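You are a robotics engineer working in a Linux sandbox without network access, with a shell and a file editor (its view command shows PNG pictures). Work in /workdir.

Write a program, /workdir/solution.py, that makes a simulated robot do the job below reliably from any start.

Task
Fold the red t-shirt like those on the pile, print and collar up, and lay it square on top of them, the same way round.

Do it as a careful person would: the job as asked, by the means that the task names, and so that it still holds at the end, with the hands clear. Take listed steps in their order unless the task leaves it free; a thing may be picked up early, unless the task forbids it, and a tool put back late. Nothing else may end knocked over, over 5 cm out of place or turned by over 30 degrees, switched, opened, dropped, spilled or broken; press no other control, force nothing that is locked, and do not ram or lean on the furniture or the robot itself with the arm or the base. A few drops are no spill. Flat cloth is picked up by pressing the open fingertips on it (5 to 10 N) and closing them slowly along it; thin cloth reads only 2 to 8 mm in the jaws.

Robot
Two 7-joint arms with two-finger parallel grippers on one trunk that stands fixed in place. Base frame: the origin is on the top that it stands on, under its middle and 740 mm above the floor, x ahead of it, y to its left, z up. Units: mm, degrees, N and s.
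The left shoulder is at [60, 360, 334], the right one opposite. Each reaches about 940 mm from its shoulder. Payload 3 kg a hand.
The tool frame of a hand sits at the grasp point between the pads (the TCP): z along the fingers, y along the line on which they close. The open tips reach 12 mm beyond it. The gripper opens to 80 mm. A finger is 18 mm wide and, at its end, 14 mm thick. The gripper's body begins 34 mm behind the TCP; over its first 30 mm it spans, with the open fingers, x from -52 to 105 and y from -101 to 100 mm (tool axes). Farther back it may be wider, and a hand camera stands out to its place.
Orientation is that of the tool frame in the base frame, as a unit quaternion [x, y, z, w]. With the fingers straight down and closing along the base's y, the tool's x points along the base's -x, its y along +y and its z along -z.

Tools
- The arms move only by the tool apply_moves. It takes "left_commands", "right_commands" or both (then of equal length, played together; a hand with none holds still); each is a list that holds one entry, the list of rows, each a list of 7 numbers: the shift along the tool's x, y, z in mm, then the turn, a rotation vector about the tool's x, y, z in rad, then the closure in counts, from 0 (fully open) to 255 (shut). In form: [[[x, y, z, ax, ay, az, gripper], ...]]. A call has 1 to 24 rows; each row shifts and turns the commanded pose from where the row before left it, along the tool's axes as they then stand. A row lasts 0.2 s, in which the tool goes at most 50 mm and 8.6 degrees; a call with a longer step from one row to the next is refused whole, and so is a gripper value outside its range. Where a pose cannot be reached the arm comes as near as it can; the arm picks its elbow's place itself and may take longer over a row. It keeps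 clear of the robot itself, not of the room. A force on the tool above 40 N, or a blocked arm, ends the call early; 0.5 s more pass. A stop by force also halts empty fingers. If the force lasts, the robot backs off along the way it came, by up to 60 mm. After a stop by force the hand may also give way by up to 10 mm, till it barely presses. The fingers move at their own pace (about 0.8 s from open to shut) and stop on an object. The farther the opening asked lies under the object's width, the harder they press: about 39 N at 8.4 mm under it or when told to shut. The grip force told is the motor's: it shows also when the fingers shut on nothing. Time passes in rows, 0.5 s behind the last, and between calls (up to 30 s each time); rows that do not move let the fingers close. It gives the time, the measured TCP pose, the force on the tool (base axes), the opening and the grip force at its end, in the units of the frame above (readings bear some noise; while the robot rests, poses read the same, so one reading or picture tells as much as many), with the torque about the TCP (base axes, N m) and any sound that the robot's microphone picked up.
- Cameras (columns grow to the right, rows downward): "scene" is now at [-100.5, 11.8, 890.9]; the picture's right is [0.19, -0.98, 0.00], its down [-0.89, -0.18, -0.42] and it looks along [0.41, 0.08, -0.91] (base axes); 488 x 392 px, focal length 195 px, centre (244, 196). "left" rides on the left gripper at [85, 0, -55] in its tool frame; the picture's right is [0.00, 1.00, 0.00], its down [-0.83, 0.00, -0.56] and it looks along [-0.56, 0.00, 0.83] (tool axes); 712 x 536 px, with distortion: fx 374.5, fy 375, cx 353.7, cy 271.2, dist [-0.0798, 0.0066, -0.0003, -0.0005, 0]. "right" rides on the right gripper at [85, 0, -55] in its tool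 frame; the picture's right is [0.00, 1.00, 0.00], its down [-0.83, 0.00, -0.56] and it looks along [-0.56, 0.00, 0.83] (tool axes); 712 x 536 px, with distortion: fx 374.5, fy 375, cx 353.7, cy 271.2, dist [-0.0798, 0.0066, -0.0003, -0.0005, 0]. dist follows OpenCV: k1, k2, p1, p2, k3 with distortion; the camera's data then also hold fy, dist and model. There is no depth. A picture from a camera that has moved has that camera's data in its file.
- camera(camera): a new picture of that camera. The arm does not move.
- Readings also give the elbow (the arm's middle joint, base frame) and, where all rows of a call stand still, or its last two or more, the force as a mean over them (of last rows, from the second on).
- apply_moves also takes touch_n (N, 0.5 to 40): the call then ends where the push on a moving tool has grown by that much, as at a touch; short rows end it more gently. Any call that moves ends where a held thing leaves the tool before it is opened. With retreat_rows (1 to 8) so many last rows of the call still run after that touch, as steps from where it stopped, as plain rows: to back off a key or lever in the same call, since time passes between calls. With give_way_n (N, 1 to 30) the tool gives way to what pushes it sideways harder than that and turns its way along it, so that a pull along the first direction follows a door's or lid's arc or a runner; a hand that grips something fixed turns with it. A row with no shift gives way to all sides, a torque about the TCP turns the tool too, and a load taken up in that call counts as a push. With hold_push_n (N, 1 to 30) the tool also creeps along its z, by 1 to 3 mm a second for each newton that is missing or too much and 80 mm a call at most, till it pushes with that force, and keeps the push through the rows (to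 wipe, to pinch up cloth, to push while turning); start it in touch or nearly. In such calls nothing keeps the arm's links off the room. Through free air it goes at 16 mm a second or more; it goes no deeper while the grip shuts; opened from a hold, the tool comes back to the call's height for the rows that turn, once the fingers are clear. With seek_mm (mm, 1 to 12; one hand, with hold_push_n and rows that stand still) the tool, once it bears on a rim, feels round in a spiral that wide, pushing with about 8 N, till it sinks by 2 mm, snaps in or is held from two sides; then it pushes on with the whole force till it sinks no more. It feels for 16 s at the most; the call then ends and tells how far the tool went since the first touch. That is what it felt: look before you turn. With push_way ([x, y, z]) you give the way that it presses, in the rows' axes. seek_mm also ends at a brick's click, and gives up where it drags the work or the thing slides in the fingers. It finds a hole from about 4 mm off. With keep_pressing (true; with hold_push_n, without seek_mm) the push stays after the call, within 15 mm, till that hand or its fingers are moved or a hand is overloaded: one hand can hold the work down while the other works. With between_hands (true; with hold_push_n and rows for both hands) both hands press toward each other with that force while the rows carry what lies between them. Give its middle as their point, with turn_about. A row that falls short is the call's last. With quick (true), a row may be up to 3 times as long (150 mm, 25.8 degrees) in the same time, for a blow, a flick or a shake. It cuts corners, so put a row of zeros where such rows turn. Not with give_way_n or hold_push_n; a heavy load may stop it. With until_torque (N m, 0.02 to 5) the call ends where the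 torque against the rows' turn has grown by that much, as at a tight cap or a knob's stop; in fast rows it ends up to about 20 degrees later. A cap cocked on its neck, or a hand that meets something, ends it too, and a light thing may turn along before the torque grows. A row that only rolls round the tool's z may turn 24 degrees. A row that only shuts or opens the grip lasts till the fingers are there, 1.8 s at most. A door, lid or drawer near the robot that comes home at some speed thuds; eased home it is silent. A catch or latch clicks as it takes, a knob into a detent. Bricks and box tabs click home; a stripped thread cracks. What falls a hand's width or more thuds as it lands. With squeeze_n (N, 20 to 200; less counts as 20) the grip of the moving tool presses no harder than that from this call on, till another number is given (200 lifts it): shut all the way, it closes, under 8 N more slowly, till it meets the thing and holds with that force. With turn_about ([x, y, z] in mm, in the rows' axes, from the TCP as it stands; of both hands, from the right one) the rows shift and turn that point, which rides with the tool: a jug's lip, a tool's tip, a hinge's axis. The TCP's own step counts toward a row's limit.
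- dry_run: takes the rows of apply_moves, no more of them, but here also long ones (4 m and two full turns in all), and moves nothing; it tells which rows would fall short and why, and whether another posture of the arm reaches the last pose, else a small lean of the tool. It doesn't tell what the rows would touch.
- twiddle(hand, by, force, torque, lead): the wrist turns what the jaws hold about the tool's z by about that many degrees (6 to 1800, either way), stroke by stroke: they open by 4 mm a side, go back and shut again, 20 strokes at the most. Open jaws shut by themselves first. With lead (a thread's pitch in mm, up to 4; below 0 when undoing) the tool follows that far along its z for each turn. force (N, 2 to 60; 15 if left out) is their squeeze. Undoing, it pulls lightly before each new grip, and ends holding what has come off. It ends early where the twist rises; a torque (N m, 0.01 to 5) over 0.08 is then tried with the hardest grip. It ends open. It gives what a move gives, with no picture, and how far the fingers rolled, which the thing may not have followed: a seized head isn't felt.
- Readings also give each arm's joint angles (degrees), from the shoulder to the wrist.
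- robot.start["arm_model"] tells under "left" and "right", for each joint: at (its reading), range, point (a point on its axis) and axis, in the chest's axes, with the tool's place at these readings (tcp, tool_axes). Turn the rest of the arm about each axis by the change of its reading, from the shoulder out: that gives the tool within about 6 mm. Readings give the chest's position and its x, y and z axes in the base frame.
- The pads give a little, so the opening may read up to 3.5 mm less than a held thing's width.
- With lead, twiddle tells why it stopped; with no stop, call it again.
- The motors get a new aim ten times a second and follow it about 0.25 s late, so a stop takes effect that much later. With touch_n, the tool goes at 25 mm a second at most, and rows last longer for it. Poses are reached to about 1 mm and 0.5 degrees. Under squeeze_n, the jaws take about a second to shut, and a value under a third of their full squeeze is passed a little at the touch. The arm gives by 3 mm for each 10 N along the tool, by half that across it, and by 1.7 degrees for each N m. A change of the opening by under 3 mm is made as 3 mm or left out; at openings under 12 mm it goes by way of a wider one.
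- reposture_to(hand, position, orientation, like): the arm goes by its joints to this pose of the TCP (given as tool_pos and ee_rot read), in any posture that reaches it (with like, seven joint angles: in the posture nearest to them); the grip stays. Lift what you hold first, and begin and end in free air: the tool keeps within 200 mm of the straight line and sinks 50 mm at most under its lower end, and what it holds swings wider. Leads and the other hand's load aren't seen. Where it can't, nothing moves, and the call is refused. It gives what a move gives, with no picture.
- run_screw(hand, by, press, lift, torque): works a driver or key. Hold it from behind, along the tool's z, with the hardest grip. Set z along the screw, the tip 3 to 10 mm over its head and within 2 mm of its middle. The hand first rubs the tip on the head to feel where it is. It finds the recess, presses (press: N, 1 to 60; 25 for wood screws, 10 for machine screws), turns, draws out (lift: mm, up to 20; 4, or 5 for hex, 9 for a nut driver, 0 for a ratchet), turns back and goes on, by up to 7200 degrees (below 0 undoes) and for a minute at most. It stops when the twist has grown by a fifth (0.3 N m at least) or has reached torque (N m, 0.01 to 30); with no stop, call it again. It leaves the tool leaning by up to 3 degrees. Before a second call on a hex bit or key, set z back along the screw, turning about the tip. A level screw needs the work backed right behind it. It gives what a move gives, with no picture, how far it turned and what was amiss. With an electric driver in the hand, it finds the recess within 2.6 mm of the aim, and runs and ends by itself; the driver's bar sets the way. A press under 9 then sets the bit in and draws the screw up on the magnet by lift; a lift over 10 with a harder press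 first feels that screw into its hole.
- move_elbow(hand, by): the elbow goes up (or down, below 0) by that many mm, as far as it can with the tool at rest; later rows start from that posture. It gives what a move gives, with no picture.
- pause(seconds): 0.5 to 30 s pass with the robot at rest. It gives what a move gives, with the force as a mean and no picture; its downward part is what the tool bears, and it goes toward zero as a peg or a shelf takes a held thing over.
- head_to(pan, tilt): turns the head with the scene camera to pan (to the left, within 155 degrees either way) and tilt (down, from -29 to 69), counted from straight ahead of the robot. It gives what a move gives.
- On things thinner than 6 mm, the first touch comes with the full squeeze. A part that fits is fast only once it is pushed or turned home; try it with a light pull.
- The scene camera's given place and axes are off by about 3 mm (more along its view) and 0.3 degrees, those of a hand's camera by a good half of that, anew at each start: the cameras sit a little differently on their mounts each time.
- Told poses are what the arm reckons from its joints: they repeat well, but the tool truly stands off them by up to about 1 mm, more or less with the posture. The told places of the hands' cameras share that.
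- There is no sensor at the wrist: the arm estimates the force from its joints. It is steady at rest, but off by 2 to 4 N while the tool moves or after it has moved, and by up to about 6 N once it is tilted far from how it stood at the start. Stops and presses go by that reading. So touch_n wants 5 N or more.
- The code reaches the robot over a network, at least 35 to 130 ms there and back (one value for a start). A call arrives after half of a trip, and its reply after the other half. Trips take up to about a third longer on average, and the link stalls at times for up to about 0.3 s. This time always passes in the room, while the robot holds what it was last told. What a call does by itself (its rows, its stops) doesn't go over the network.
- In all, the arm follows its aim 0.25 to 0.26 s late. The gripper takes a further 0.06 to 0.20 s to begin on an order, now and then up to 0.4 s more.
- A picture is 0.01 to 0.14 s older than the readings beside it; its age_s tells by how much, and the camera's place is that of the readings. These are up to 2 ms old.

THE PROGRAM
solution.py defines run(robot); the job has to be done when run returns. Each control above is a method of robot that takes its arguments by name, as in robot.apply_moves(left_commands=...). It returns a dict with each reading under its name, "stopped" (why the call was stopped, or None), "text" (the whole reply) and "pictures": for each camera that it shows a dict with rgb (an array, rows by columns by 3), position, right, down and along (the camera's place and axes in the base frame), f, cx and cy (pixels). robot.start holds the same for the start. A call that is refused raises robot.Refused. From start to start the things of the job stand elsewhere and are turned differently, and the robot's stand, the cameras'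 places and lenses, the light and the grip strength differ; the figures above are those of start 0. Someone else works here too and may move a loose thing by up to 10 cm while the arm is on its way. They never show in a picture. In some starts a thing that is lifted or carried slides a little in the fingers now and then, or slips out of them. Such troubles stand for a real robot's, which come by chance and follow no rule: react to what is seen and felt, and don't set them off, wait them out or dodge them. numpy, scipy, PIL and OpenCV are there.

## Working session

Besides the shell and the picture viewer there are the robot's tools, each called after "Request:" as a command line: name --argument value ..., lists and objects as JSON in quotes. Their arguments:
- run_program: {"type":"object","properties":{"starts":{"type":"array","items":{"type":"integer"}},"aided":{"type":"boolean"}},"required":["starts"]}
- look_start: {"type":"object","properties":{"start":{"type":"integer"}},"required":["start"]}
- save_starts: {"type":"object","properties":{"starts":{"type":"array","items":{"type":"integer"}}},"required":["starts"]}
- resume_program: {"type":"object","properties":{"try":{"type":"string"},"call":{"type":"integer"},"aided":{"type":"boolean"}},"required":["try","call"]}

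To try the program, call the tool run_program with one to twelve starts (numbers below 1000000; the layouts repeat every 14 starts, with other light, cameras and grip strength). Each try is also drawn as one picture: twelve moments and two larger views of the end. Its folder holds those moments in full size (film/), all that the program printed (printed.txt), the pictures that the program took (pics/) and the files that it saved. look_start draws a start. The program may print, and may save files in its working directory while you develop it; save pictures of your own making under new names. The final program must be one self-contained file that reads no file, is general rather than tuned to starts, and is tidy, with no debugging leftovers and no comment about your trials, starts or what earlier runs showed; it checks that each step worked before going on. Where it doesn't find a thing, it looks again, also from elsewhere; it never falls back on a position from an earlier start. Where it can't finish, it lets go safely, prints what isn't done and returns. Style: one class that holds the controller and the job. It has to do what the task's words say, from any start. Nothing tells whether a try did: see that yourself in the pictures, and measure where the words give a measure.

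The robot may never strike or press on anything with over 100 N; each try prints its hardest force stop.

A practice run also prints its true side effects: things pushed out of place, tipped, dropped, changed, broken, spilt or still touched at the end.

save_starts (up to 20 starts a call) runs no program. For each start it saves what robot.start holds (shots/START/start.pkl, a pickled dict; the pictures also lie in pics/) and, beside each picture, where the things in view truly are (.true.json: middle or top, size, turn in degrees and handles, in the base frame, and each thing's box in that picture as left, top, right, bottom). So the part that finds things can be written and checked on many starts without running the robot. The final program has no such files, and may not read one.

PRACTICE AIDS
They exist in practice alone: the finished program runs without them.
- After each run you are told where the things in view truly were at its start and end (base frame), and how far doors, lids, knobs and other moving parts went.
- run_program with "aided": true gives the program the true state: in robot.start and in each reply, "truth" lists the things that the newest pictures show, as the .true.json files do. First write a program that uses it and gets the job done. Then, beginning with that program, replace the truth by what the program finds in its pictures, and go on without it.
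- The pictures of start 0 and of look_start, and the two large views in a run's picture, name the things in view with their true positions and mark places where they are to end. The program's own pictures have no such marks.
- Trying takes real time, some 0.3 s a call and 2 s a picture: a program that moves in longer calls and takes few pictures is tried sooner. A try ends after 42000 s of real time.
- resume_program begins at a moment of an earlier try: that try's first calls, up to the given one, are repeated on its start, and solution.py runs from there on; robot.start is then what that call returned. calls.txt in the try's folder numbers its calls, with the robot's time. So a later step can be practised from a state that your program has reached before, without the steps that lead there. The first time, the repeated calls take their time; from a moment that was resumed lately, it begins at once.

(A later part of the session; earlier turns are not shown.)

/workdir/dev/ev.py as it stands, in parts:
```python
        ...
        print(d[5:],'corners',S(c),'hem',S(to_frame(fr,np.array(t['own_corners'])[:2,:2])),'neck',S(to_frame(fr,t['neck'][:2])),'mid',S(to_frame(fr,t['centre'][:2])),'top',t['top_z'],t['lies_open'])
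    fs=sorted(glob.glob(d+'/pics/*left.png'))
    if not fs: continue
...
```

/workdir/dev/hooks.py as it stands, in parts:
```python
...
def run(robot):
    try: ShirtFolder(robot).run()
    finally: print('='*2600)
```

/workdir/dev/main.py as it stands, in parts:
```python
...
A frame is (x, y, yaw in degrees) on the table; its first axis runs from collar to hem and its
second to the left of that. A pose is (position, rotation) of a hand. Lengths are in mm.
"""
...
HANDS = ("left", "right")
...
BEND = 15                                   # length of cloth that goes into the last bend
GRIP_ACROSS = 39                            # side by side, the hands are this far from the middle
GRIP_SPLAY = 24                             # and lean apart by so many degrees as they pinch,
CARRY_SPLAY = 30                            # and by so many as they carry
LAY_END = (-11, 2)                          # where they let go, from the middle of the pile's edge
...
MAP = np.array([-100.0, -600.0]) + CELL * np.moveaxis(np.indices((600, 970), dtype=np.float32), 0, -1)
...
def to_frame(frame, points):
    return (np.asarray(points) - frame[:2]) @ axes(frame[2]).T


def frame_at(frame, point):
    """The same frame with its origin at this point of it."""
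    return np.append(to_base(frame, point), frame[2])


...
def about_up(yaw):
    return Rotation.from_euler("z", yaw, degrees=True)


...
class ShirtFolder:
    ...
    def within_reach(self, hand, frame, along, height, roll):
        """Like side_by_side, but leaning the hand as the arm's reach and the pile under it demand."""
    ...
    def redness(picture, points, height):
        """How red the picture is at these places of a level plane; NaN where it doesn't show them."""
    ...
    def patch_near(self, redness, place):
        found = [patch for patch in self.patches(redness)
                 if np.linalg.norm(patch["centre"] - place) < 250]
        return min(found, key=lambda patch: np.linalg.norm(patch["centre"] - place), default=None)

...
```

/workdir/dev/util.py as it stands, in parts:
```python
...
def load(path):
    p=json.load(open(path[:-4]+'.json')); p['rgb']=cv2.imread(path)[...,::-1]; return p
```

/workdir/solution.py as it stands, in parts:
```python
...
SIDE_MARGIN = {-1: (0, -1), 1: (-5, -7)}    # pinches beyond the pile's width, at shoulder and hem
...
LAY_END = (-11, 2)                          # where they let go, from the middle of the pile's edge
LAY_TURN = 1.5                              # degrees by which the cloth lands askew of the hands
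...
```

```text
===============================================================================================================================================================================================================================================================================================================================================================================================================================================================================================================================================================================================================================================================================================================================================================================================================================================================================================================================================================================================================================================================================================================================================================================================================================================================================================================================================================================================================================================================================================================================================================================================================================================================================================================================================================================================================================================================================================================================================================================================================================================================================================================================================================================================================================================================================================================================================================================================================================================================================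====================================================================================================================

start 179: the program ran to its end; ended at 140 s after 79 calls; force stops 0; side effects: none; picture: runs/024_start179/film.png
truly, at the start (base frame, mm): red t-shirt middle [322.0, -65.0, 2.0], its own corners (two of the hem, then the upper outer ends) [[576.0, -194.0, 2.0], [525.0, 135.0, 2.0], [170.0, 167.0, 3.0], [248.0, -332.0, 3.0]], the middle of its top edge [122.0, -96.0, 2.0], 100% lying open; folded red t-shirt middle [438.0, 259.0, 52.0], turned 87.0 degrees; folded red t-shirt middle [435.0, 268.0, 31.0], turned 88.0 degrees; folded red t-shirt middle [430.0, 264.0, 10.0], turned 86.0 degrees
truly, at the end (base frame, mm): red t-shirt middle [443.0, 258.0, 76.0], its own corners (two of the hem, then the upper outer ends) [[354.0, 228.0, 70.0], [355.0, 284.0, 77.0], [384.0, 224.0, 85.0], [387.0, 271.0, 69.0]], the middle of its top edge [338.0, 278.0, 64.0], 29% lying open; folded red t-shirt middle [438.0, 259.0, 52.0], turned 87.0 degrees; folded red t-shirt middle [435.0, 268.0, 31.0], turned 88.0 degrees; folded red t-shirt middle [430.0, 264.0, 10.0], turned 86.0 degrees
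================================================================================================================================================================================================================================================================================================================================================================================================================================================================================================================================================================================================================================================================================================================================================================================================================================================================================================================================================================================================================================================================================================================================================================================================================================================================================================================================================================================================================================================================================================================================================================================================================================================================================================================================================================================================================================================================================================================================================================================================================================================================================================================================================================================================================================================================================================================================================================================================================================================================================================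===================================================================================================

start 180: the program ran to its end; ended at 139 s after 79 calls; force stops 0; side effects: none; picture: runs/024_start180/film.png
truly, at the start (base frame, mm): red t-shirt middle [280.0, -14.0, 2.0], its own corners (two of the hem, then the upper outer ends) [[549.0, -108.0, 2.0], [455.0, 212.0, 2.0], [98.0, 196.0, 2.0], [242.0, -288.0, 3.0]], the middle of its top edge [86.0, -71.0, 2.0], 100% lying open; folded red t-shirt middle [367.0, 382.0, 52.0], turned 123.0 degrees; folded red t-shirt middle [361.0, 390.0, 31.0], turned 124.0 degrees; folded red t-shirt middle [360.0, 382.0, 10.0], turned 121.0 degrees
truly, at the end (base frame, mm): red t-shirt middle [374.0, 383.0, 76.0], its own corners (two of the hem, then the upper outer ends) [[319.0, 310.0, 75.0], [307.0, 351.0, 78.0], [356.0, 317.0, 80.0], [312.0, 371.0, 84.0]], the middle of its top edge [286.0, 325.0, 64.0], 28% lying open; folded red t-shirt middle [367.0, 382.0, 52.0], turned 123.0 degrees; folded red t-shirt middle [361.0, 390.0, 31.0], turned 124.0 degrees; folded red t-shirt middle [360.0, 382.0, 10.0], turned 121.0 degrees
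================================================================================================================================================================================================================================================================================================================================================================================================================================================================================================================================================================================================================================================================================================================================================================================================================================================================================================================================================================================================================================================================================================================================================================================================================================================================================================================================================================================================================================================================================================================================================================================================================================================================================================================================================================================================================================================================================================================================================================================================================================================================================================================================================================================================================================================================================================================================================================================================================================================================================================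===================================================================================================
```

```bash
cd /workdir && cat > dev/sum.sh <<'EOF'
for d in runs/$1_*; do echo "${d##*start} $(grep 'NOTE widths' $d/printed.txt | tail -1 | sed 's/ *NOTE widths=//; s/middle=//') $(grep 'NOTE score' $d/printed.txt | tail -1 | cut -c14-17) $(grep 'NOTE off' $d/printed.txt | sed 's/ *NOTE //') $(grep -E '^(Setback|Not done|TEXT|The |Trace)' $d/printed.txt | cut -c1-260)" | sed 's/  */ /g'; done
EOF
bash dev/sum.sh 024; python3 dev/ev.py 024
```

```text
168 [167.9 168.8 169.6] [ 0. -1. -2.] 0.79 off=[-4. 8.3] yaw=-2.5 lo=[-112.9 -96.4] hi=[122.8 94.6] 
169 [169.1 172.3 175.5] [-2.4 -2.5 -2.7] 0.79 off=[-4.3 4.4] yaw=2.0 lo=[-116.5 -101.6] hi=[116.9 94.2] 
170 [176.9 173.2 169.6] [-1.8 -2.6 -3.4] 0.8 off=[-8.6 7.2] yaw=1.5 lo=[-117.2 -101.4] hi=[125.9 92.2] 
171 [178.3 178. 177.8] [-0.2 0.1 0.4] 0.77 off=[-6.7 1.9] yaw=0.0 lo=[-117. -103.5] hi=[119.1 94.7] 
172 [179.5 177.9 176.3] [-1.5 2.1 5.7] 0.65 off=[-9.7 1. ] yaw=-1.0 lo=[-118. -96.8] hi=[126. 92.5] 
173 [166.5 173.7 180.9] [-1.1 -3.2 -5.2] 0.6 off=[-3.3 8.9] yaw=2.0 lo=[-115.2 -97.1] hi=[117.1 86.6] 
174 [170.8 170.7 170.6] [-1.4 -3. -4.6] 0.78 off=[-6.1 3.2] yaw=0.5 lo=[-118. -99.9] hi=[120.3 87. ] 
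176 [170.1 171.2 172.3] [-3.8 -3.1 -2.3] 0.86 off=[-6.3 4.6] yaw=2.5 lo=[-119.6 -104.5] hi=[121.6 97.1] 
177 [178.2 174.5 170.8] [-3.5 -2.4 -1.3] 0.78 off=[-11.4 7.6] yaw=-0.5 lo=[-121.2 -102.6] hi=[112.9 95.9] 
178 [180.1 177.5 174.8] [ 3.4 -0.5 -4.3] 0.77 off=[-5.4 -1.3] yaw=0.0 lo=[-116.6 -104.5] hi=[119.9 96.5] 
179 [177.3 175.4 173.5] [-7.5 -4.7 -1.9] 0.82 off=[-9.5 13.5] yaw=-3.5 lo=[-117.5 -106.4] hi=[113.4 109. ] 
180 [177.8 167.4 156.9] [ 3. 0.4 -2.2] 0.78 off=[-8.6 6.7] yaw=1.5 lo=[-118.2 -109.9] hi=[115.8 94.9] 
024_start168 corners [[117,81,76],[-95,95,72],[-88,-90,73],[115,-78,84]] hem [[-71,-13],[-61,15]] neck [-99,7] mid [16,0] top 98 0.27
024_start169 corners [[108,82,73],[-98,89,73],[-90,-94,74],[109,-83,83]] hem [[-83,-19],[-64,11]] neck [-99,-6] mid [10,-3] top 98 0.27
024_start170 corners [[114,-85,76],[112,87,80],[-101,87,76],[-82,-99,62]] hem [[-52,-13],[-55,7]] neck [-100,-3] mid [19,-2] top 99 0.29
024_start171 corners [[105,-91,77],[112,81,68],[-96,91,73],[-85,-104,68]] hem [[-76,-22],[-70,21]] neck [-101,-7] mid [12,-3] top 96 0.29
024_start172 corners [[115,-90,79],[105,87,64],[-100,87,77],[-92,-95,68]] hem [[-54,-15],[-59,2]] neck [-106,-6] mid [15,-4] top 106 0.29
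024_start173 corners [[103,77,81],[-99,84,73],[-86,-95,78],[108,-78,80]] hem [[-82,-25],[-83,6]] neck [-98,-5] mid [11,-6] top 102 0.26
024_start174 corners [[106,-87,77],[112,82,75],[-101,82,76],[-85,-99,72]] hem [[-78,-14],[-69,4]] neck [-100,-5] mid [12,-3] top 98 0.26
024_start176 corners [[103,85,67],[-100,88,76],[-84,-102,68],[115,-84,76]] hem [[-75,-19],[-63,4]] neck [-100,-6] mid [9,-3] top 99 0.28
024_start177 corners [[107,-85,78],[104,84,75],[-105,85,74],[-88,-98,67]] hem [[-81,-27],[-69,10]] neck [-104,-2] mid [6,-3] top 106 0.28
024_start178 corners [[108,85,68],[-93,90,75],[-90,-100,65],[112,-93,75]] hem [[-76,-17],[-72,27]] neck [-102,-4] mid [11,-4] top 94 0.29
024_start179 corners [[105,89,72],[-94,107,74],[-91,-104,72],[110,-83,81]] hem [[-82,-35],[-84,21]] neck [-101,14] mid [5,-1] top 96 0.29
024_start180 corners [[107,-76,76],[103,86,68],[-101,92,73],[-83,-108,70]] hem [[-79,-34],[-67,7]] neck [-99,-4] mid [6,-3] top 99 0.28
```

View /tmp/e.png

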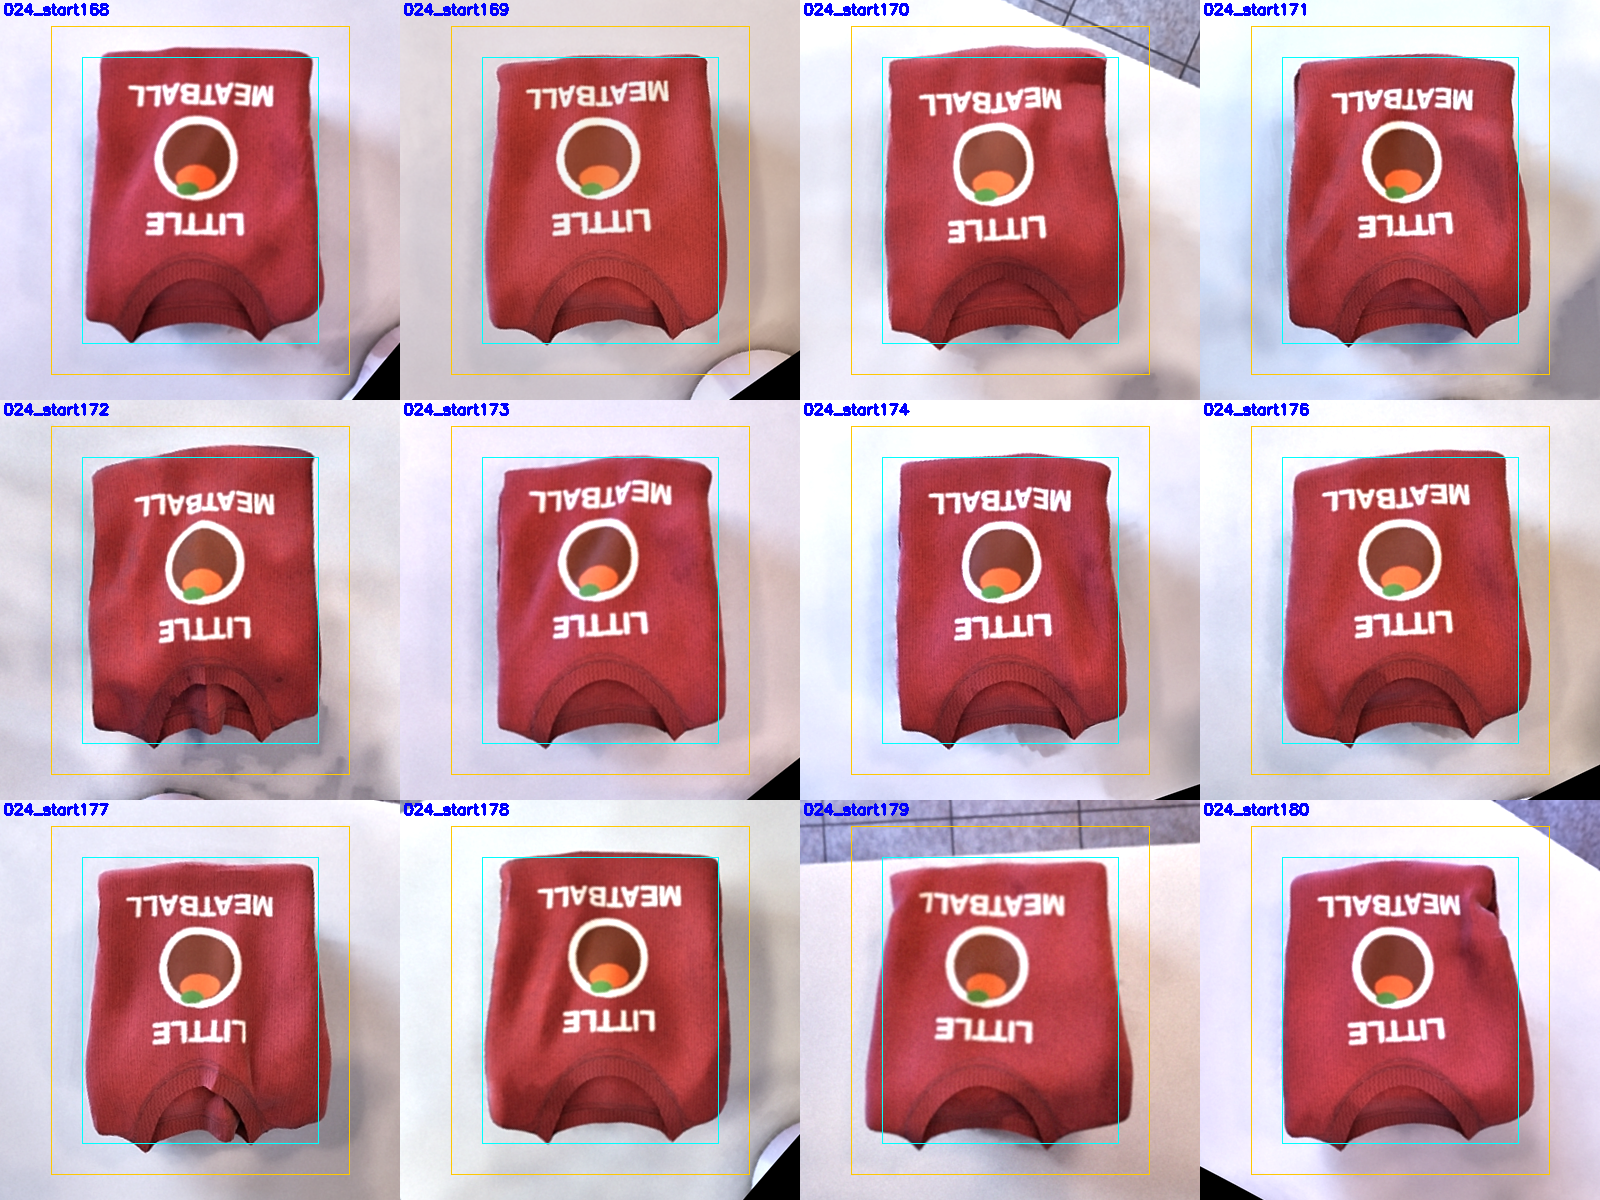

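```bash
cd /workdir && cat > dev/reg.py <<'EOF'
import sys,glob,re,ast; sys.path.insert(0,'dev')
import main as M
from main import *
from util import load
np.set_printoptions(precision=0,suppress=True,linewidth=200)
def arr(s): return np.array([float(x) for x in s.split()])
def L(f,c):
    p=load(f); p['camera']=c; p['position']=np.array(p['position']); return p
for run in sys.argv[1:]:
  for d in sorted(glob.glob(f'runs/{run}*')):
    t=open(d+'/printed.txt').read()
    if 'Not done: fold' in t or 'Traceback' in t: continue
    v=re.findall(r'variant \d+ (\{.*\})',t); v=ast.literal_eval(v[-1]) if v else {}
    sp,ca,ac=v.get('splay',v.get('GRIP_SPLAY',GRIP_SPLAY)),v.get('tilt',v.get('CARRY_SPLAY',CARRY_SPLAY)),v.get('across',v.get('GRIP_ACROSS',GRIP_ACROSS))
    M.CARRY_SPLAY=ca; M.GRIP_ACROSS=ac
    s=object.__new__(ShirtFolder); s.pile=arr(re.findall(r'pile=\[(.*?)\]',t)[-1]); s.pile_top=int(re.findall(r' top=(\d+)',t)[-1])
    w=arr(re.findall(r'widths=\[(.*?)\]',t)[-1])
    f=sorted(glob.glob(d+'/pics/*left.png'))[-3 if run=='020' else -1]
    o=to_frame(s.pile,s.patch_near(s.redness(L(f,'left'),MAP,74),s.pile[:2])['outline'])
    W=[np.ptp(o[np.abs(o[:,0]-a)<4,1]) for a in(-75,-30,30,90)]
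    ang=[]
    for h in HANDS:
        p,R=s.within_reach(h,s.pile,-95,s.pile_top+205,60); x=(about_up(-s.pile[2])*R).apply([1,0,0]); ang+=[np.degrees(np.arctan2(-x[0],abs(x[1]))),np.degrees(np.arcsin(-x[2]))]
    n=int(d.split('start')[1])
    print(n,f'L{n%14}',sp,ca,ac,'strip',w[:2],'final',np.array(W),'grow',round(max(W)-w[0]),'fwd/down',np.array(ang),{k:x for k,x in v.items() if k not in('splay','tilt','across','GRIP_SPLAY','CARRY_SPLAY','GRIP_ACROSS')} or '')
EOF
python3 dev/reg.py 020 022 024 | sed 's/\.//g'
```

```text
140 L0 18 18 44 strip [181 177] final [209 204 188 176] grow 29 fwd/down [16  9 21 10] 
141 L1 20 20 39 strip [179 178] final [195 199 187 177] grow 20 fwd/down [17 10 17 10] 
142 L2 18 27 44 strip [177 173] final [195 193 179 170] grow 17 fwd/down [24 13 29 17] 
143 L3 20 28 39 strip [173 174] final [181 182 175 166] grow 9 fwd/down [25 14 25 14] 
144 L4 18 18 44 strip [177 176] final [194 196 184 174] grow 19 fwd/down [16  9 25 17] 
145 L5 20 20 39 strip [182 175] final [202 204 189 168] grow 21 fwd/down [17 10 27 12] 
146 L6 18 27 44 strip [175 174] final [198 203 182 168] grow 28 fwd/down [24 13 24 13] 
147 L7 20 28 39 strip [175 173] final [193 193 180 173] grow 18 fwd/down [25 14 25 14] 
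152 L12 20 20 39 strip [175 177] final [198 203 184 174] grow 28 fwd/down [17 10 22 14] 
153 L13 20 28 39 strip [178 178] final [206 208 182 172] grow 30 fwd/down [25 14 25 14] 
155 L1 22 29 37 strip [183 180] final [200 199 191 181] grow 17 fwd/down [26 14 26 14] 
156 L2 24 33 39 strip [183 180] final [204 201 189 176] grow 22 fwd/down [29 16 32 18] 
157 L3 24 30 39 strip [185 180] final [214 208 192 175] grow 29 fwd/down [27 14 27 14] 
159 L5 24 33 39 strip [169 177] final [198 201 182 168] grow 32 fwd/down [29 16 29 16] 
161 L7 22 29 37 strip [172 179] final [193 190 183 180] grow 20 fwd/down [26 14 26 14] 
162 L8 24 30 39 strip [184 183] final [202 207 190 181] grow 23 fwd/down [27 14 27 14] 
163 L9 24 33 39 strip [186 186] final [199 201 191 182] grow 15 fwd/down [29 16 29 16] 
164 L10 24 33 39 strip [169 176] final [194 196 181 169] grow 26 fwd/down [29 16 29 16] 
165 L11 24 30 39 strip [168 174] final [210 203 189 174] grow 42 fwd/down [27 14 27 14] 
167 L13 22 29 37 strip [173 177] final [189 186 180 176] grow 16 fwd/down [26 14 26 14] 
168 L0 22 29 37 strip [168 169] final [191 184 176 167] grow 23 fwd/down [26 14 26 14] 
169 L1 23 29 33 strip [169 172] final [191 193 179 167] grow 24 fwd/down [26 14 26 14] 
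170 L2 21 30 39 strip [177 173] final [188 191 179 171] grow 14 fwd/down [27 14 31 18] 
171 L3 22 29 37 strip [178 178] final [193 194 180 176] grow 16 fwd/down [26 14 26 14] 
172 L4 23 29 33 strip [180 178] final [182 185 177 176] grow 5 fwd/down [26 14 32 19] 
173 L5 21 30 39 strip [166 174] final [183 181 174 169] grow 17 fwd/down [27 14 27 14] 
174 L6 23 29 33 strip [171 171] final [182 181 170 165] grow 11 fwd/down [26 14 26 14] 
176 L8 21 30 39 strip [170 171] final [197 195 179 171] grow 27 fwd/down [27 14 27 14] 
177 L9 21 30 39 strip [178 174] final [193 193 179 173] grow 15 fwd/down [27 14 27 14] 
178 L10 23 29 33 strip [180 178] final [191 196 184 175] grow 15 fwd/down [26 14 26 14] 
179 L11 22 29 37 strip [177 175] final [213 206 186 171] grow 36 fwd/down [26 14 26 14] 
180 L12 22 29 37 strip [178 167] final [200 198 183 165] grow 22 fwd/down [26 14 27 16] 
```

```bash
cd /workdir && cat > dev/strip.py <<'EOF'
import sys,glob,ast,re,numpy as np
sys.path.insert(0,'dev')
from main import to_frame
for d in [d for a in sys.argv[1:] for d in sorted(glob.glob(f'runs/{a}*'),key=lambda d:int(d.split('start')[1]))]:
    L=open(d+'/printed.txt').read().splitlines(); out=[d[14:]]; t=None
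    for l in L:
        if l.startswith('   truth') and "'red t-shirt'" in l: t=ast.literal_eval(l[l.index('{'):])
        if 'NOTE pile=' in l: pile=np.array(re.search(r'pile=\[(.*?)\]',l)[1].split(),float)
        if 'NOTE shirt=' in l:
            f=np.array(re.search(r'\[(.*?)\]',l)[1].split(),float); o=np.round(to_frame(f,np.array(t['own_corners'])[:,:2])[:,1]).astype(int)
            if t['lies_open']>.9: y=f[1]; continue
            if t['lies_open']>.6: out.append(f"y{y:.0f}>{f[1]:.0f} yaw{f[2]} hem{o[0]} slv{o[3]} z{t['top_z']} |")
            else: out.append(f"hem{o[0]},{o[1]} slv{o[3]},{o[2]} eff{(504-o[3]+o[2])/2:.0f} z{t['top_z']} |")
    o=np.round(to_frame(pile,np.array(t['own_corners'])[:,:2])[:,1]).astype(int); c=to_frame(pile,np.array(t['corners'])[:,:2])
    print(*out,f"hem{o[0]},{o[1]} slv{o[3]},{o[2]} eff{(504-o[3]+o[2])/2:.0f} W{np.ptp(c[:,1]):.0f}")
EOF
python3 dev/strip.py 024
```

```text
168 y-2>-92 yaw0.4 hem-26 slv51 z21 | hem-16,27 slv65,-27 eff206 z25 | hem-10,18 slv29,-39 eff218 W185
169 y-2>-91 yaw0.6 hem-27 slv58 z23 | hem-21,17 slv66,-37 eff200 z25 | hem-18,12 slv8,-48 eff224 W183
170 y-3>-92 yaw-0.0 hem-27 slv40 z21 | hem-18,20 slv57,-41 eff203 z23 | hem-14,6 slv36,-49 eff210 W186
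171 y0>-89 yaw0.1 hem-26 slv41 z22 | hem-22,27 slv56,-49 eff200 z23 | hem-19,24 slv29,-48 eff214 W196
172 y1>-90 yaw0.5 hem-29 slv41 z21 | hem-22,28 slv55,-51 eff199 z26 | hem-13,3 slv-18,-33 eff244 W182
173 y-2>-90 yaw0.3 hem-31 slv54 z21 | hem-26,28 slv64,-46 eff197 z23 | hem-21,10 slv-6,-52 eff229 W179
174 y-2>-92 yaw0.0 hem-25 slv27 z21 | hem-18,16 slv41,-33 eff215 z24 | hem-12,7 slv39,-46 eff210 W181
176 y-4>-93 yaw0.1 hem-25 slv42 z20 | hem-18,17 slv61,-39 eff202 z23 | hem-17,6 slv-5,-40 eff234 W190
177 y-7>-94 yaw-0.3 hem-23 slv59 z19 | hem-17,16 slv-11,-61 eff227 z22 | hem-23,13 slv-8,-55 eff228 W184
178 y-1>-91 yaw0.1 hem-28 slv45 z20 | hem-18,33 slv56,-52 eff198 z25 | hem-15,29 slv22,-40 eff221 W190
179 y-43>-91 yaw0.5 hem-25 slv52 z19 | hem-20,18 slv11,-50 eff222 z24 | hem-35,21 slv9,-38 eff228 W211
180 y-1>-90 yaw0.2 hem-24 slv54 z20 | hem-9,1 slv66,-41 eff198 z22 | hem-35,5 slv19,-50 eff218 W200
```

```bash
cd /workdir && cat > dev/clear.py <<'EOF'
import sys; sys.path.insert(0,'dev')
import main as M
from main import *
PILES=[(288,529,-14),(304,461,-13),(403,420,24),(315,447,8),(292,472,32),(324,521,-8),(371,461,-3),(376,391,-26),(337,457,-8),(364,357,9),(327,459,-29),(438,259,-3),(367,382,33),(383,417,-3)]
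def face(x,ym): return np.array([[x,y,z] for y in np.linspace(-ym,ym,21) for z in np.linspace(-100,-47,7)])
for ac,ca in ((33,29),(33,26),(30,26),(30,28)):
  M.GRIP_ACROSS,M.CARRY_SPLAY=ac,ca; out=[]
  for n in (0,2,4,5,6,12):
    s=object.__new__(ShirtFolder); s.pile=np.array(PILES[n],float); s.pile_top=55; end=frame_at(s.pile,[100,2]); best=[1e9,1e9]
    for a,h,r in list(np.linspace([-195,205,60],[-25,38,45],7))+[(0,28,45)]:
        P={hd:s.within_reach(hd,end,a,55+h,r) for hd in HANDS}
        for k,ym in enumerate((100,35)):
          for A,B in(HANDS,HANDS[::-1]):
            q=P[B][1].inv().apply(P[A][0]+P[A][1].apply(np.vstack([face(-52,ym),face(-30,100)]))-P[B][0])
            for x,y in((-52,ym),(-30,100)):
              d=np.stack([x-q[:,0],np.abs(q[:,1])-y,np.abs(q[:,2]+73.5)-26.5],1); d=np.linalg.norm(np.maximum(d,0),axis=1)+np.minimum(d.max(1),0)
              best[k]=min(best[k],d.min())
    out.append(f"L{n}:{best[0]:.0f}/{best[1]:.0f}")
  print(ac,ca,*out)
EOF
python3 dev/clear.py; grep -E "lay_on_pile" runs/024_start17[02]/printed.txt | sed 's/j\[[^]]*\]//g' | cut -c15-190
```

```text
33 29 L0:32/32 L2:34/39 L4:35/41 L5:34/34 L6:32/32 L12:34/35
33 26 L0:25/26 L2:28/33 L4:26/35 L5:28/30 L6:24/24 L12:28/29
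30 26 L0:20/21 L2:20/28 L4:20/30 L5:22/25 L6:18/18 L12:22/23
30 28 L0:24/24 L2:26/32 L4:26/34 L5:26/28 L6:24/24 L12:26/27
170/printed.txt:[121.8 678s] lay_on_pile:589 n24 l: [304,422,301] F[0,0,4] g5.4  ex72 | r: [342,340,304] F[-1,2,-2] g6.3  ex254 | 
170/printed.txt:[127.2 788s] lay_on_pile:596 n23 l: [480,506,92] F[0,0,4] g5.4  ex267 | r: [497,419,114] F[-3,2,0] g6.0  ex207 | 
172/printed.txt:[115.5 630s] lay_on_pile:589 n24 l: [222,440,296] F[2,-5,1] g5.1  ex10 | r: [263,372,301] F[-2,2,-2] g6.4  ex225 | 
172/printed.txt:[116.2 641s] lay_on_pile:589 n1 l: [202,455,297] F[1,-4,-1] g5.1  ex5 | r: [243,387,298] F[-3,1,-1] g6.4  ex216 | 
172/printed.txt:[121.6 747s] lay_on_pile:596 n23 l: [361,564,89] F[-1,-5,2] g5.1  ex221 | r: [381,486,110] OFF[-4,0,0],0 F[-2,4,-4] g6.2  ex172 | 
```

Request:
save_starts --starts '[193,207,221,186,200,214,195,209,223,191,194,184]'

```text
shots/193: start.pkl, pics/000_scene.true.json, pics/000_right.true.json, pics/000_left.true.json
shots/207: start.pkl, pics/000_scene.true.json, pics/000_right.true.json, pics/000_left.true.json
shots/221: start.pkl, pics/000_scene.true.json, pics/000_right.true.json, pics/000_left.true.json
shots/186: start.pkl, pics/000_scene.true.json, pics/000_right.true.json, pics/000_left.true.json
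shots/200: start.pkl, pics/000_scene.true.json, pics/000_right.true.json, pics/000_left.true.json
shots/214: start.pkl, pics/000_scene.true.json, pics/000_right.true.json, pics/000_left.true.json
shots/195: start.pkl, pics/000_scene.true.json, pics/000_right.true.json, pics/000_left.true.json
shots/209: start.pkl, pics/000_scene.true.json, pics/000_right.true.json, pics/000_left.true.json
shots/223: start.pkl, pics/000_scene.true.json, pics/000_right.true.json, pics/000_left.true.json
shots/191: start.pkl, pics/000_scene.true.json, pics/000_right.true.json, pics/000_left.true.json
shots/194: start.pkl, pics/000_scene.true.json, pics/000_right.true.json, pics/000_left.true.json
shots/184: start.pkl, pics/000_scene.true.json, pics/000_right.true.json, pics/000_left.true.json
```

```bash
cd /workdir && cat > dev/mkvar.py <<'EOF'
import pickle,numpy as np
def mk(V,extra=''):
    keys={n:np.round(pickle.load(open(f'/workdir/shots/{n}/start.pkl','rb'))['pictures']['scene']['position'],1).tolist() for n in V}
    assert len({tuple(k) for k in keys.values()})==len(V)
    open('/workdir/dev/var.py','w').write(f'''
_K={keys}
_V={V}
_run=run
def run(robot):
    n=min(_K,key=lambda n:np.linalg.norm(np.array(_K[n])-robot.start['pictures']['scene']['position'])); globals().update(_V[n]); print('  NOTE variant',n,_V[n])
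    _run(robot)
'''+extra)
    open('/workdir/solution.py','w').write(''.join(open(f'/workdir/dev/{f}.py').read() for f in('main','hooks','var')))
EOF
python3 - <<'EOF'
import sys; sys.path.insert(0,'dev')
from mkvar import mk
def v(ac,sp,ca,r,l): return dict(GRIP_ACROSS=ac,GRIP_SPLAY=sp,CARRY_SPLAY=ca,SIDE_MARGIN={-1:(r,0),1:(l,-6)},LAY_TURN=0.5,LAY_END=(-12,2))
A,B,C=v(30,24,27,-2,-7),v(32,23,26,-4,-9),v(29,24,24,0,-5)
mk({193:A,207:B,221:C,186:A,200:B,214:C,195:A,209:B,223:C,191:A,194:B,184:C})
EOF
sed -i "s/'='\*2600/' '*2600/" dev/hooks.py solution.py
```

```text
(no output)
```

Request:
run_program --starts '[193,207,221,186,200,214,195,209,223,191,194,184]' --aided true

```text
start 193: the program ran to its end; ended at 141 s after 79 calls; force stops 0; side effects: none; picture: runs/026_start193/film.png
truly, at the start (base frame, mm): red t-shirt middle [322.0, -65.0, 2.0], its own corners (two of the hem, then the upper outer ends) [[576.0, -194.0, 2.0], [525.0, 135.0, 2.0], [170.0, 167.0, 3.0], [248.0, -332.0, 3.0]], the middle of its top edge [122.0, -96.0, 2.0], 100% lying open; folded red t-shirt middle [438.0, 259.0, 52.0], turned 87.0 degrees; folded red t-shirt middle [435.0, 268.0, 31.0], turned 88.0 degrees; folded red t-shirt middle [430.0, 264.0, 10.0], turned 86.0 degrees
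truly, at the end (base frame, mm): red t-shirt middle [445.0, 261.0, 77.0], its own corners (two of the hem, then the upper outer ends) [[356.0, 252.0, 71.0], [373.0, 281.0, 78.0], [396.0, 210.0, 80.0], [409.0, 283.0, 85.0]], the middle of its top edge [337.0, 270.0, 64.0], 27% lying open; folded red t-shirt middle [438.0, 259.0, 52.0], turned 87.0 degrees; folded red t-shirt middle [435.0, 268.0, 31.0], turned 88.0 degrees; folded red t-shirt middle [430.0, 264.0, 10.0], turned 86.0 degrees

start 207: the program ran to its end; ended at 132 s after 79 calls; force stops 0; side effects: none; picture: runs/026_start207/film.png
truly, at the start (base frame, mm): red t-shirt middle [322.0, -65.0, 2.0], its own corners (two of the hem, then the upper outer ends) [[576.0, -194.0, 2.0], [525.0, 135.0, 2.0], [170.0, 167.0, 3.0], [248.0, -332.0, 3.0]], the middle of its top edge [122.0, -96.0, 2.0], 100% lying open; folded red t-shirt middle [438.0, 259.0, 52.0], turned 87.0 degrees; folded red t-shirt middle [435.0, 268.0, 31.0], turned 88.0 degrees; folded red t-shirt middle [430.0, 264.0, 10.0], turned 86.0 degrees
truly, at the end (base frame, mm): red t-shirt middle [446.0, 256.0, 76.0], its own corners (two of the hem, then the upper outer ends) [[360.0, 252.0, 67.0], [379.0, 274.0, 73.0], [397.0, 205.0, 78.0], [406.0, 284.0, 79.0]], the middle of its top edge [330.0, 255.0, 64.0], 27% lying open; folded red t-shirt middle [438.0, 259.0, 52.0], turned 87.0 degrees; folded red t-shirt middle [435.0, 268.0, 31.0], turned 88.0 degrees; folded red t-shirt middle [430.0, 264.0, 10.0], turned 86.0 degrees

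start 221: the program ran to its end; ended at 152 s after 79 calls; force stops 0; side effects: none; picture: runs/026_start221/film.png
truly, at the start (base frame, mm): red t-shirt middle [322.0, -65.0, 2.0], its own corners (two of the hem, then the upper outer ends) [[576.0, -194.0, 2.0], [525.0, 135.0, 2.0], [170.0, 167.0, 3.0], [248.0, -332.0, 3.0]], the middle of its top edge [122.0, -96.0, 2.0], 100% lying open; folded red t-shirt middle [438.0, 259.0, 52.0], turned 87.0 degrees; folded red t-shirt middle [435.0, 268.0, 31.0], turned 88.0 degrees; folded red t-shirt middle [430.0, 264.0, 10.0], turned 86.0 degrees
truly, at the end (base frame, mm): red t-shirt middle [444.0, 250.0, 75.0], its own corners (two of the hem, then the upper outer ends) [[347.0, 211.0, 65.0], [369.0, 259.0, 77.0], [385.0, 209.0, 83.0], [404.0, 264.0, 67.0]], the middle of its top edge [334.0, 260.0, 64.0], 28% lying open; folded red t-shirt middle [438.0, 259.0, 52.0], turned 87.0 degrees; folded red t-shirt middle [435.0, 268.0, 31.0], turned 88.0 degrees; folded red t-shirt middle [430.0, 264.0, 10.0], turned 86.0 degrees

start 186: the program ran to its end; ended at 152 s after 83 calls; force stops 0; side effects: none; picture: runs/026_start186/film.png
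truly, at the start (base frame, mm): red t-shirt middle [279.0, 17.0, 2.0], its own corners (two of the hem, then the upper outer ends) [[547.0, -81.0, 2.0], [458.0, 240.0, 2.0], [101.0, 230.0, 3.0], [236.0, -256.0, 3.0]], the middle of its top edge [84.0, -37.0, 2.0], 100% lying open; folded red t-shirt middle [292.0, 472.0, 52.0], turned 122.0 degrees; folded red t-shirt middle [287.0, 480.0, 31.0], turned 123.0 degrees; folded red t-shirt middle [285.0, 472.0, 10.0], turned 120.0 degrees
truly, at the end (base frame, mm): red t-shirt middle [302.0, 475.0, 75.0], its own corners (two of the hem, then the upper outer ends) [[244.0, 416.0, 67.0], [226.0, 453.0, 67.0], [273.0, 405.0, 77.0], [239.0, 462.0, 75.0]], the middle of its top edge [196.0, 429.0, 64.0], 29% lying open; folded red t-shirt middle [292.0, 472.0, 52.0], turned 122.0 degrees; folded red t-shirt middle [287.0, 480.0, 31.0], turned 123.0 degrees; folded red t-shirt middle [285.0, 472.0, 10.0], turned 120.0 degrees

start 200: the program ran to its end; ended at 146 s after 83 calls; force stops 0; side effects: none; picture: runs/026_start200/film.png
truly, at the start (base frame, mm): red t-shirt middle [279.0, 17.0, 2.0], its own corners (two of the hem, then the upper outer ends) [[547.0, -81.0, 2.0], [458.0, 240.0, 2.0], [101.0, 230.0, 3.0], [236.0, -256.0, 3.0]], the middle of its top edge [84.0, -37.0, 2.0], 100% lying open; folded red t-shirt middle [292.0, 472.0, 52.0], turned 122.0 degrees; folded red t-shirt middle [287.0, 480.0, 31.0], turned 123.0 degrees; folded red t-shirt middle [285.0, 472.0, 10.0], turned 120.0 degrees
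truly, at the end (base frame, mm): red t-shirt middle [302.0, 478.0, 75.0], its own corners (two of the hem, then the upper outer ends) [[248.0, 396.0, 70.0], [221.0, 453.0, 73.0], [276.0, 415.0, 77.0], [235.0, 462.0, 75.0]], the middle of its top edge [194.0, 431.0, 64.0], 29% lying open; folded red t-shirt middle [293.0, 472.0, 52.0], turned 122.0 degrees; folded red t-shirt middle [287.0, 480.0, 31.0], turned 123.0 degrees; folded red t-shirt middle [285.0, 472.0, 10.0], turned 120.0 degrees

start 214: the program ran to its end; ended at 148 s after 83 calls; force stops 0; side effects: none; picture: runs/026_start214/film.png
truly, at the start (base frame, mm): red t-shirt middle [279.0, 17.0, 2.0], its own corners (two of the hem, then the upper outer ends) [[547.0, -81.0, 2.0], [458.0, 240.0, 2.0], [101.0, 230.0, 3.0], [236.0, -256.0, 3.0]], the middle of its top edge [84.0, -37.0, 2.0], 100% lying open; folded red t-shirt middle [292.0, 472.0, 52.0], turned 122.0 degrees; folded red t-shirt middle [287.0, 480.0, 31.0], turned 123.0 degrees; folded red t-shirt middle [285.0, 472.0, 10.0], turned 120.0 degrees
truly, at the end (base frame, mm): red t-shirt middle [300.0, 481.0, 76.0], its own corners (two of the hem, then the upper outer ends) [[244.0, 406.0, 68.0], [225.0, 446.0, 74.0], [262.0, 431.0, 86.0], [266.0, 447.0, 72.0]], the middle of its top edge [195.0, 434.0, 64.0], 29% lying open; folded red t-shirt middle [292.0, 472.0, 52.0], turned 122.0 degrees; folded red t-shirt middle [287.0, 480.0, 31.0], turned 123.0 degrees; folded red t-shirt middle [285.0, 472.0, 10.0], turned 120.0 degrees

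start 195: the program ran to its end; ended at 142 s after 83 calls; force stops 0; side effects: none; picture: runs/026_start195/film.png
truly, at the start (base frame, mm): red t-shirt middle [302.0, -14.0, 2.0], its own corners (two of the hem, then the upper outer ends) [[531.0, -183.0, 2.0], [535.0, 150.0, 2.0], [190.0, 240.0, 3.0], [186.0, -264.0, 2.0]], the middle of its top edge [99.0, -11.0, 2.0], 100% lying open; folded red t-shirt middle [383.0, 417.0, 52.0], turned 87.0 degrees; folded red t-shirt middle [379.0, 426.0, 31.0], turned 88.0 degrees; folded red t-shirt middle [374.0, 422.0, 10.0], turned 85.0 degrees
truly, at the end (base frame, mm): red t-shirt middle [392.0, 413.0, 80.0], its own corners (two of the hem, then the upper outer ends) [[300.0, 357.0, 64.0], [324.0, 441.0, 81.0], [351.0, 351.0, 94.0], [345.0, 404.0, 72.0]], the middle of its top edge [284.0, 423.0, 64.0], 26% lying open; folded red t-shirt middle [383.0, 417.0, 52.0], turned 87.0 degrees; folded red t-shirt middle [379.0, 426.0, 31.0], turned 88.0 degrees; folded red t-shirt middle [374.0, 422.0, 10.0], turned 85.0 degrees

start 209: the program ran to its end; ended at 145 s after 83 calls; force stops 0; side effects: none; picture: runs/026_start209/film.png
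truly, at the start (base frame, mm): red t-shirt middle [302.0, -14.0, 2.0], its own corners (two of the hem, then the upper outer ends) [[531.0, -183.0, 2.0], [535.0, 150.0, 2.0], [190.0, 240.0, 3.0], [186.0, -264.0, 2.0]], the middle of its top edge [99.0, -11.0, 2.0], 100% lying open; folded red t-shirt middle [383.0, 417.0, 52.0], turned 87.0 degrees; folded red t-shirt middle [379.0, 426.0, 31.0], turned 88.0 degrees; folded red t-shirt middle [374.0, 422.0, 10.0], turned 85.0 degrees
truly, at the end (base frame, mm): red t-shirt middle [392.0, 424.0, 77.0], its own corners (two of the hem, then the upper outer ends) [[297.0, 369.0, 64.0], [310.0, 433.0, 75.0], [327.0, 396.0, 85.0], [349.0, 425.0, 75.0]], the middle of its top edge [286.0, 446.0, 64.0], 26% lying open; folded red t-shirt middle [383.0, 417.0, 52.0], turned 87.0 degrees; folded red t-shirt middle [379.0, 426.0, 31.0], turned 88.0 degrees; folded red t-shirt middle [374.0, 422.0, 10.0], turned 85.0 degrees

start 223: the program ran to its end; ended at 141 s after 83 calls; force stops 0; side effects: none; picture: runs/026_start223/film.png
truly, at the start (base frame, mm): red t-shirt middle [302.0, -14.0, 2.0], its own corners (two of the hem, then the upper outer ends) [[531.0, -183.0, 2.0], [535.0, 150.0, 2.0], [190.0, 240.0, 3.0], [186.0, -264.0, 2.0]], the middle of its top edge [99.0, -11.0, 2.0], 100% lying open; folded red t-shirt middle [383.0, 417.0, 52.0], turned 87.0 degrees; folded red t-shirt middle [379.0, 426.0, 31.0], turned 88.0 degrees; folded red t-shirt middle [374.0, 422.0, 10.0], turned 85.0 degrees
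truly, at the end (base frame, mm): red t-shirt middle [393.0, 415.0, 75.0], its own corners (two of the hem, then the upper outer ends) [[308.0, 409.0, 72.0], [310.0, 442.0, 74.0], [349.0, 376.0, 79.0], [348.0, 423.0, 67.0]], the middle of its top edge [280.0, 427.0, 64.0], 28% lying open; folded red t-shirt middle [383.0, 417.0, 52.0], turned 87.0 degrees; folded red t-shirt middle [379.0, 426.0, 31.0], turned 88.0 degrees; folded red t-shirt middle [374.0, 422.0, 10.0], turned 85.0 degrees

start 191: the program ran to its end; ended at 139 s after 79 calls; force stops 0; side effects: none; picture: runs/026_start191/film.png
truly, at the start (base frame, mm): red t-shirt middle [276.0, -40.0, 2.0], its own corners (two of the hem, then the upper outer ends) [[547.0, -128.0, 2.0], [446.0, 189.0, 2.0], [92.0, 166.0, 2.0], [244.0, -315.0, 3.0]], the middle of its top edge [83.0, -102.0, 2.0], 100% lying open; folded red t-shirt middle [364.0, 357.0, 52.0], turned 99.0 degrees; folded red t-shirt middle [358.0, 358.0, 31.0], turned 100.0 degrees; folded red t-shirt middle [353.0, 351.0, 10.0], turned 97.0 degrees
truly, at the end (base frame, mm): red t-shirt middle [373.0, 362.0, 77.0], its own corners (two of the hem, then the upper outer ends) [[288.0, 323.0, 78.0], [288.0, 366.0, 74.0], [343.0, 311.0, 83.0], [332.0, 368.0, 75.0]], the middle of its top edge [262.0, 346.0, 64.0], 27% lying open; folded red t-shirt middle [364.0, 357.0, 52.0], turned 99.0 degrees; folded red t-shirt middle [358.0, 358.0, 31.0], turned 100.0 degrees; folded red t-shirt middle [353.0, 351.0, 10.0], turned 97.0 degrees

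start 194: the program ran to its end; ended at 141 s after 79 calls; force stops 0; side effects: none; picture: runs/026_start194/film.png
truly, at the start (base frame, mm): red t-shirt middle [280.0, -14.0, 2.0], its own corners (two of the hem, then the upper outer ends) [[549.0, -108.0, 2.0], [455.0, 212.0, 2.0], [98.0, 196.0, 2.0], [242.0, -288.0, 3.0]], the middle of its top edge [86.0, -71.0, 2.0], 100% lying open; folded red t-shirt middle [367.0, 382.0, 52.0], turned 123.0 degrees; folded red t-shirt middle [361.0, 390.0, 31.0], turned 124.0 degrees; folded red t-shirt middle [360.0, 382.0, 10.0], turned 121.0 degrees
truly, at the end (base frame, mm): red t-shirt middle [377.0, 394.0, 77.0], its own corners (two of the hem, then the upper outer ends) [[316.0, 345.0, 67.0], [313.0, 362.0, 76.0], [368.0, 328.0, 80.0], [343.0, 370.0, 78.0]], the middle of its top edge [269.0, 343.0, 64.0], 27% lying open; folded red t-shirt middle [367.0, 382.0, 52.0], turned 123.0 degrees; folded red t-shirt middle [361.0, 390.0, 31.0], turned 124.0 degrees; folded red t-shirt middle [360.0, 382.0, 10.0], turned 121.0 degrees

start 184: the program ran to its end; ended at 154 s after 82 calls; force stops 0; side effects: none; picture: runs/026_start184/film.png
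truly, at the start (base frame, mm): red t-shirt middle [282.0, -34.0, 2.0], its own corners (two of the hem, then the upper outer ends) [[530.0, -174.0, 2.0], [494.0, 157.0, 2.0], [141.0, 205.0, 3.0], [197.0, -296.0, 2.0]], the middle of its top edge [80.0, -56.0, 2.0], 100% lying open; folded red t-shirt middle [403.0, 420.0, 52.0], turned 114.0 degrees; folded red t-shirt middle [397.0, 430.0, 31.0], turned 115.0 degrees; folded red t-shirt middle [394.0, 420.0, 10.0], turned 113.0 degrees
truly, at the end (base frame, mm): red t-shirt middle [412.0, 424.0, 76.0], its own corners (two of the hem, then the upper outer ends) [[353.0, 343.0, 69.0], [331.0, 427.0, 69.0], [388.0, 370.0, 85.0], [362.0, 419.0, 76.0]], the middle of its top edge [300.0, 388.0, 64.0], 30% lying open; folded red t-shirt middle [403.0, 420.0, 52.0], turned 114.0 degrees; folded red t-shirt middle [397.0, 430.0, 31.0], turned 115.0 degrees; folded red t-shirt middle [394.0, 420.0, 10.0], turned 113.0 degrees
```

```bash
cd /workdir && bash dev/sum.sh 025; python3 dev/reg.py 025 | sed 's/\.//g; s/fwd.*//'; python3 dev/strip.py 025; python3 dev/ev.py 025 | sed 's/corners.*neck/neck/' 
```

```text
runs/025_* grep: runs/025_*/printed.txt: No such file or directory
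grep: runs/025_*/printed.txt: No such file or directory
grep: runs/025_*/printed.txt: No such file or directory
grep: runs/025_*/printed.txt: No such file or directory
Traceback (most recent call last):
  File "/workdir/dev/ev.py", line 27, in <module>
    while len(ims)%cols: ims.append(ims[0]*0)
          ~~~~~~~~^~~~~
ZeroDivisionError: integer modulo by zero
```

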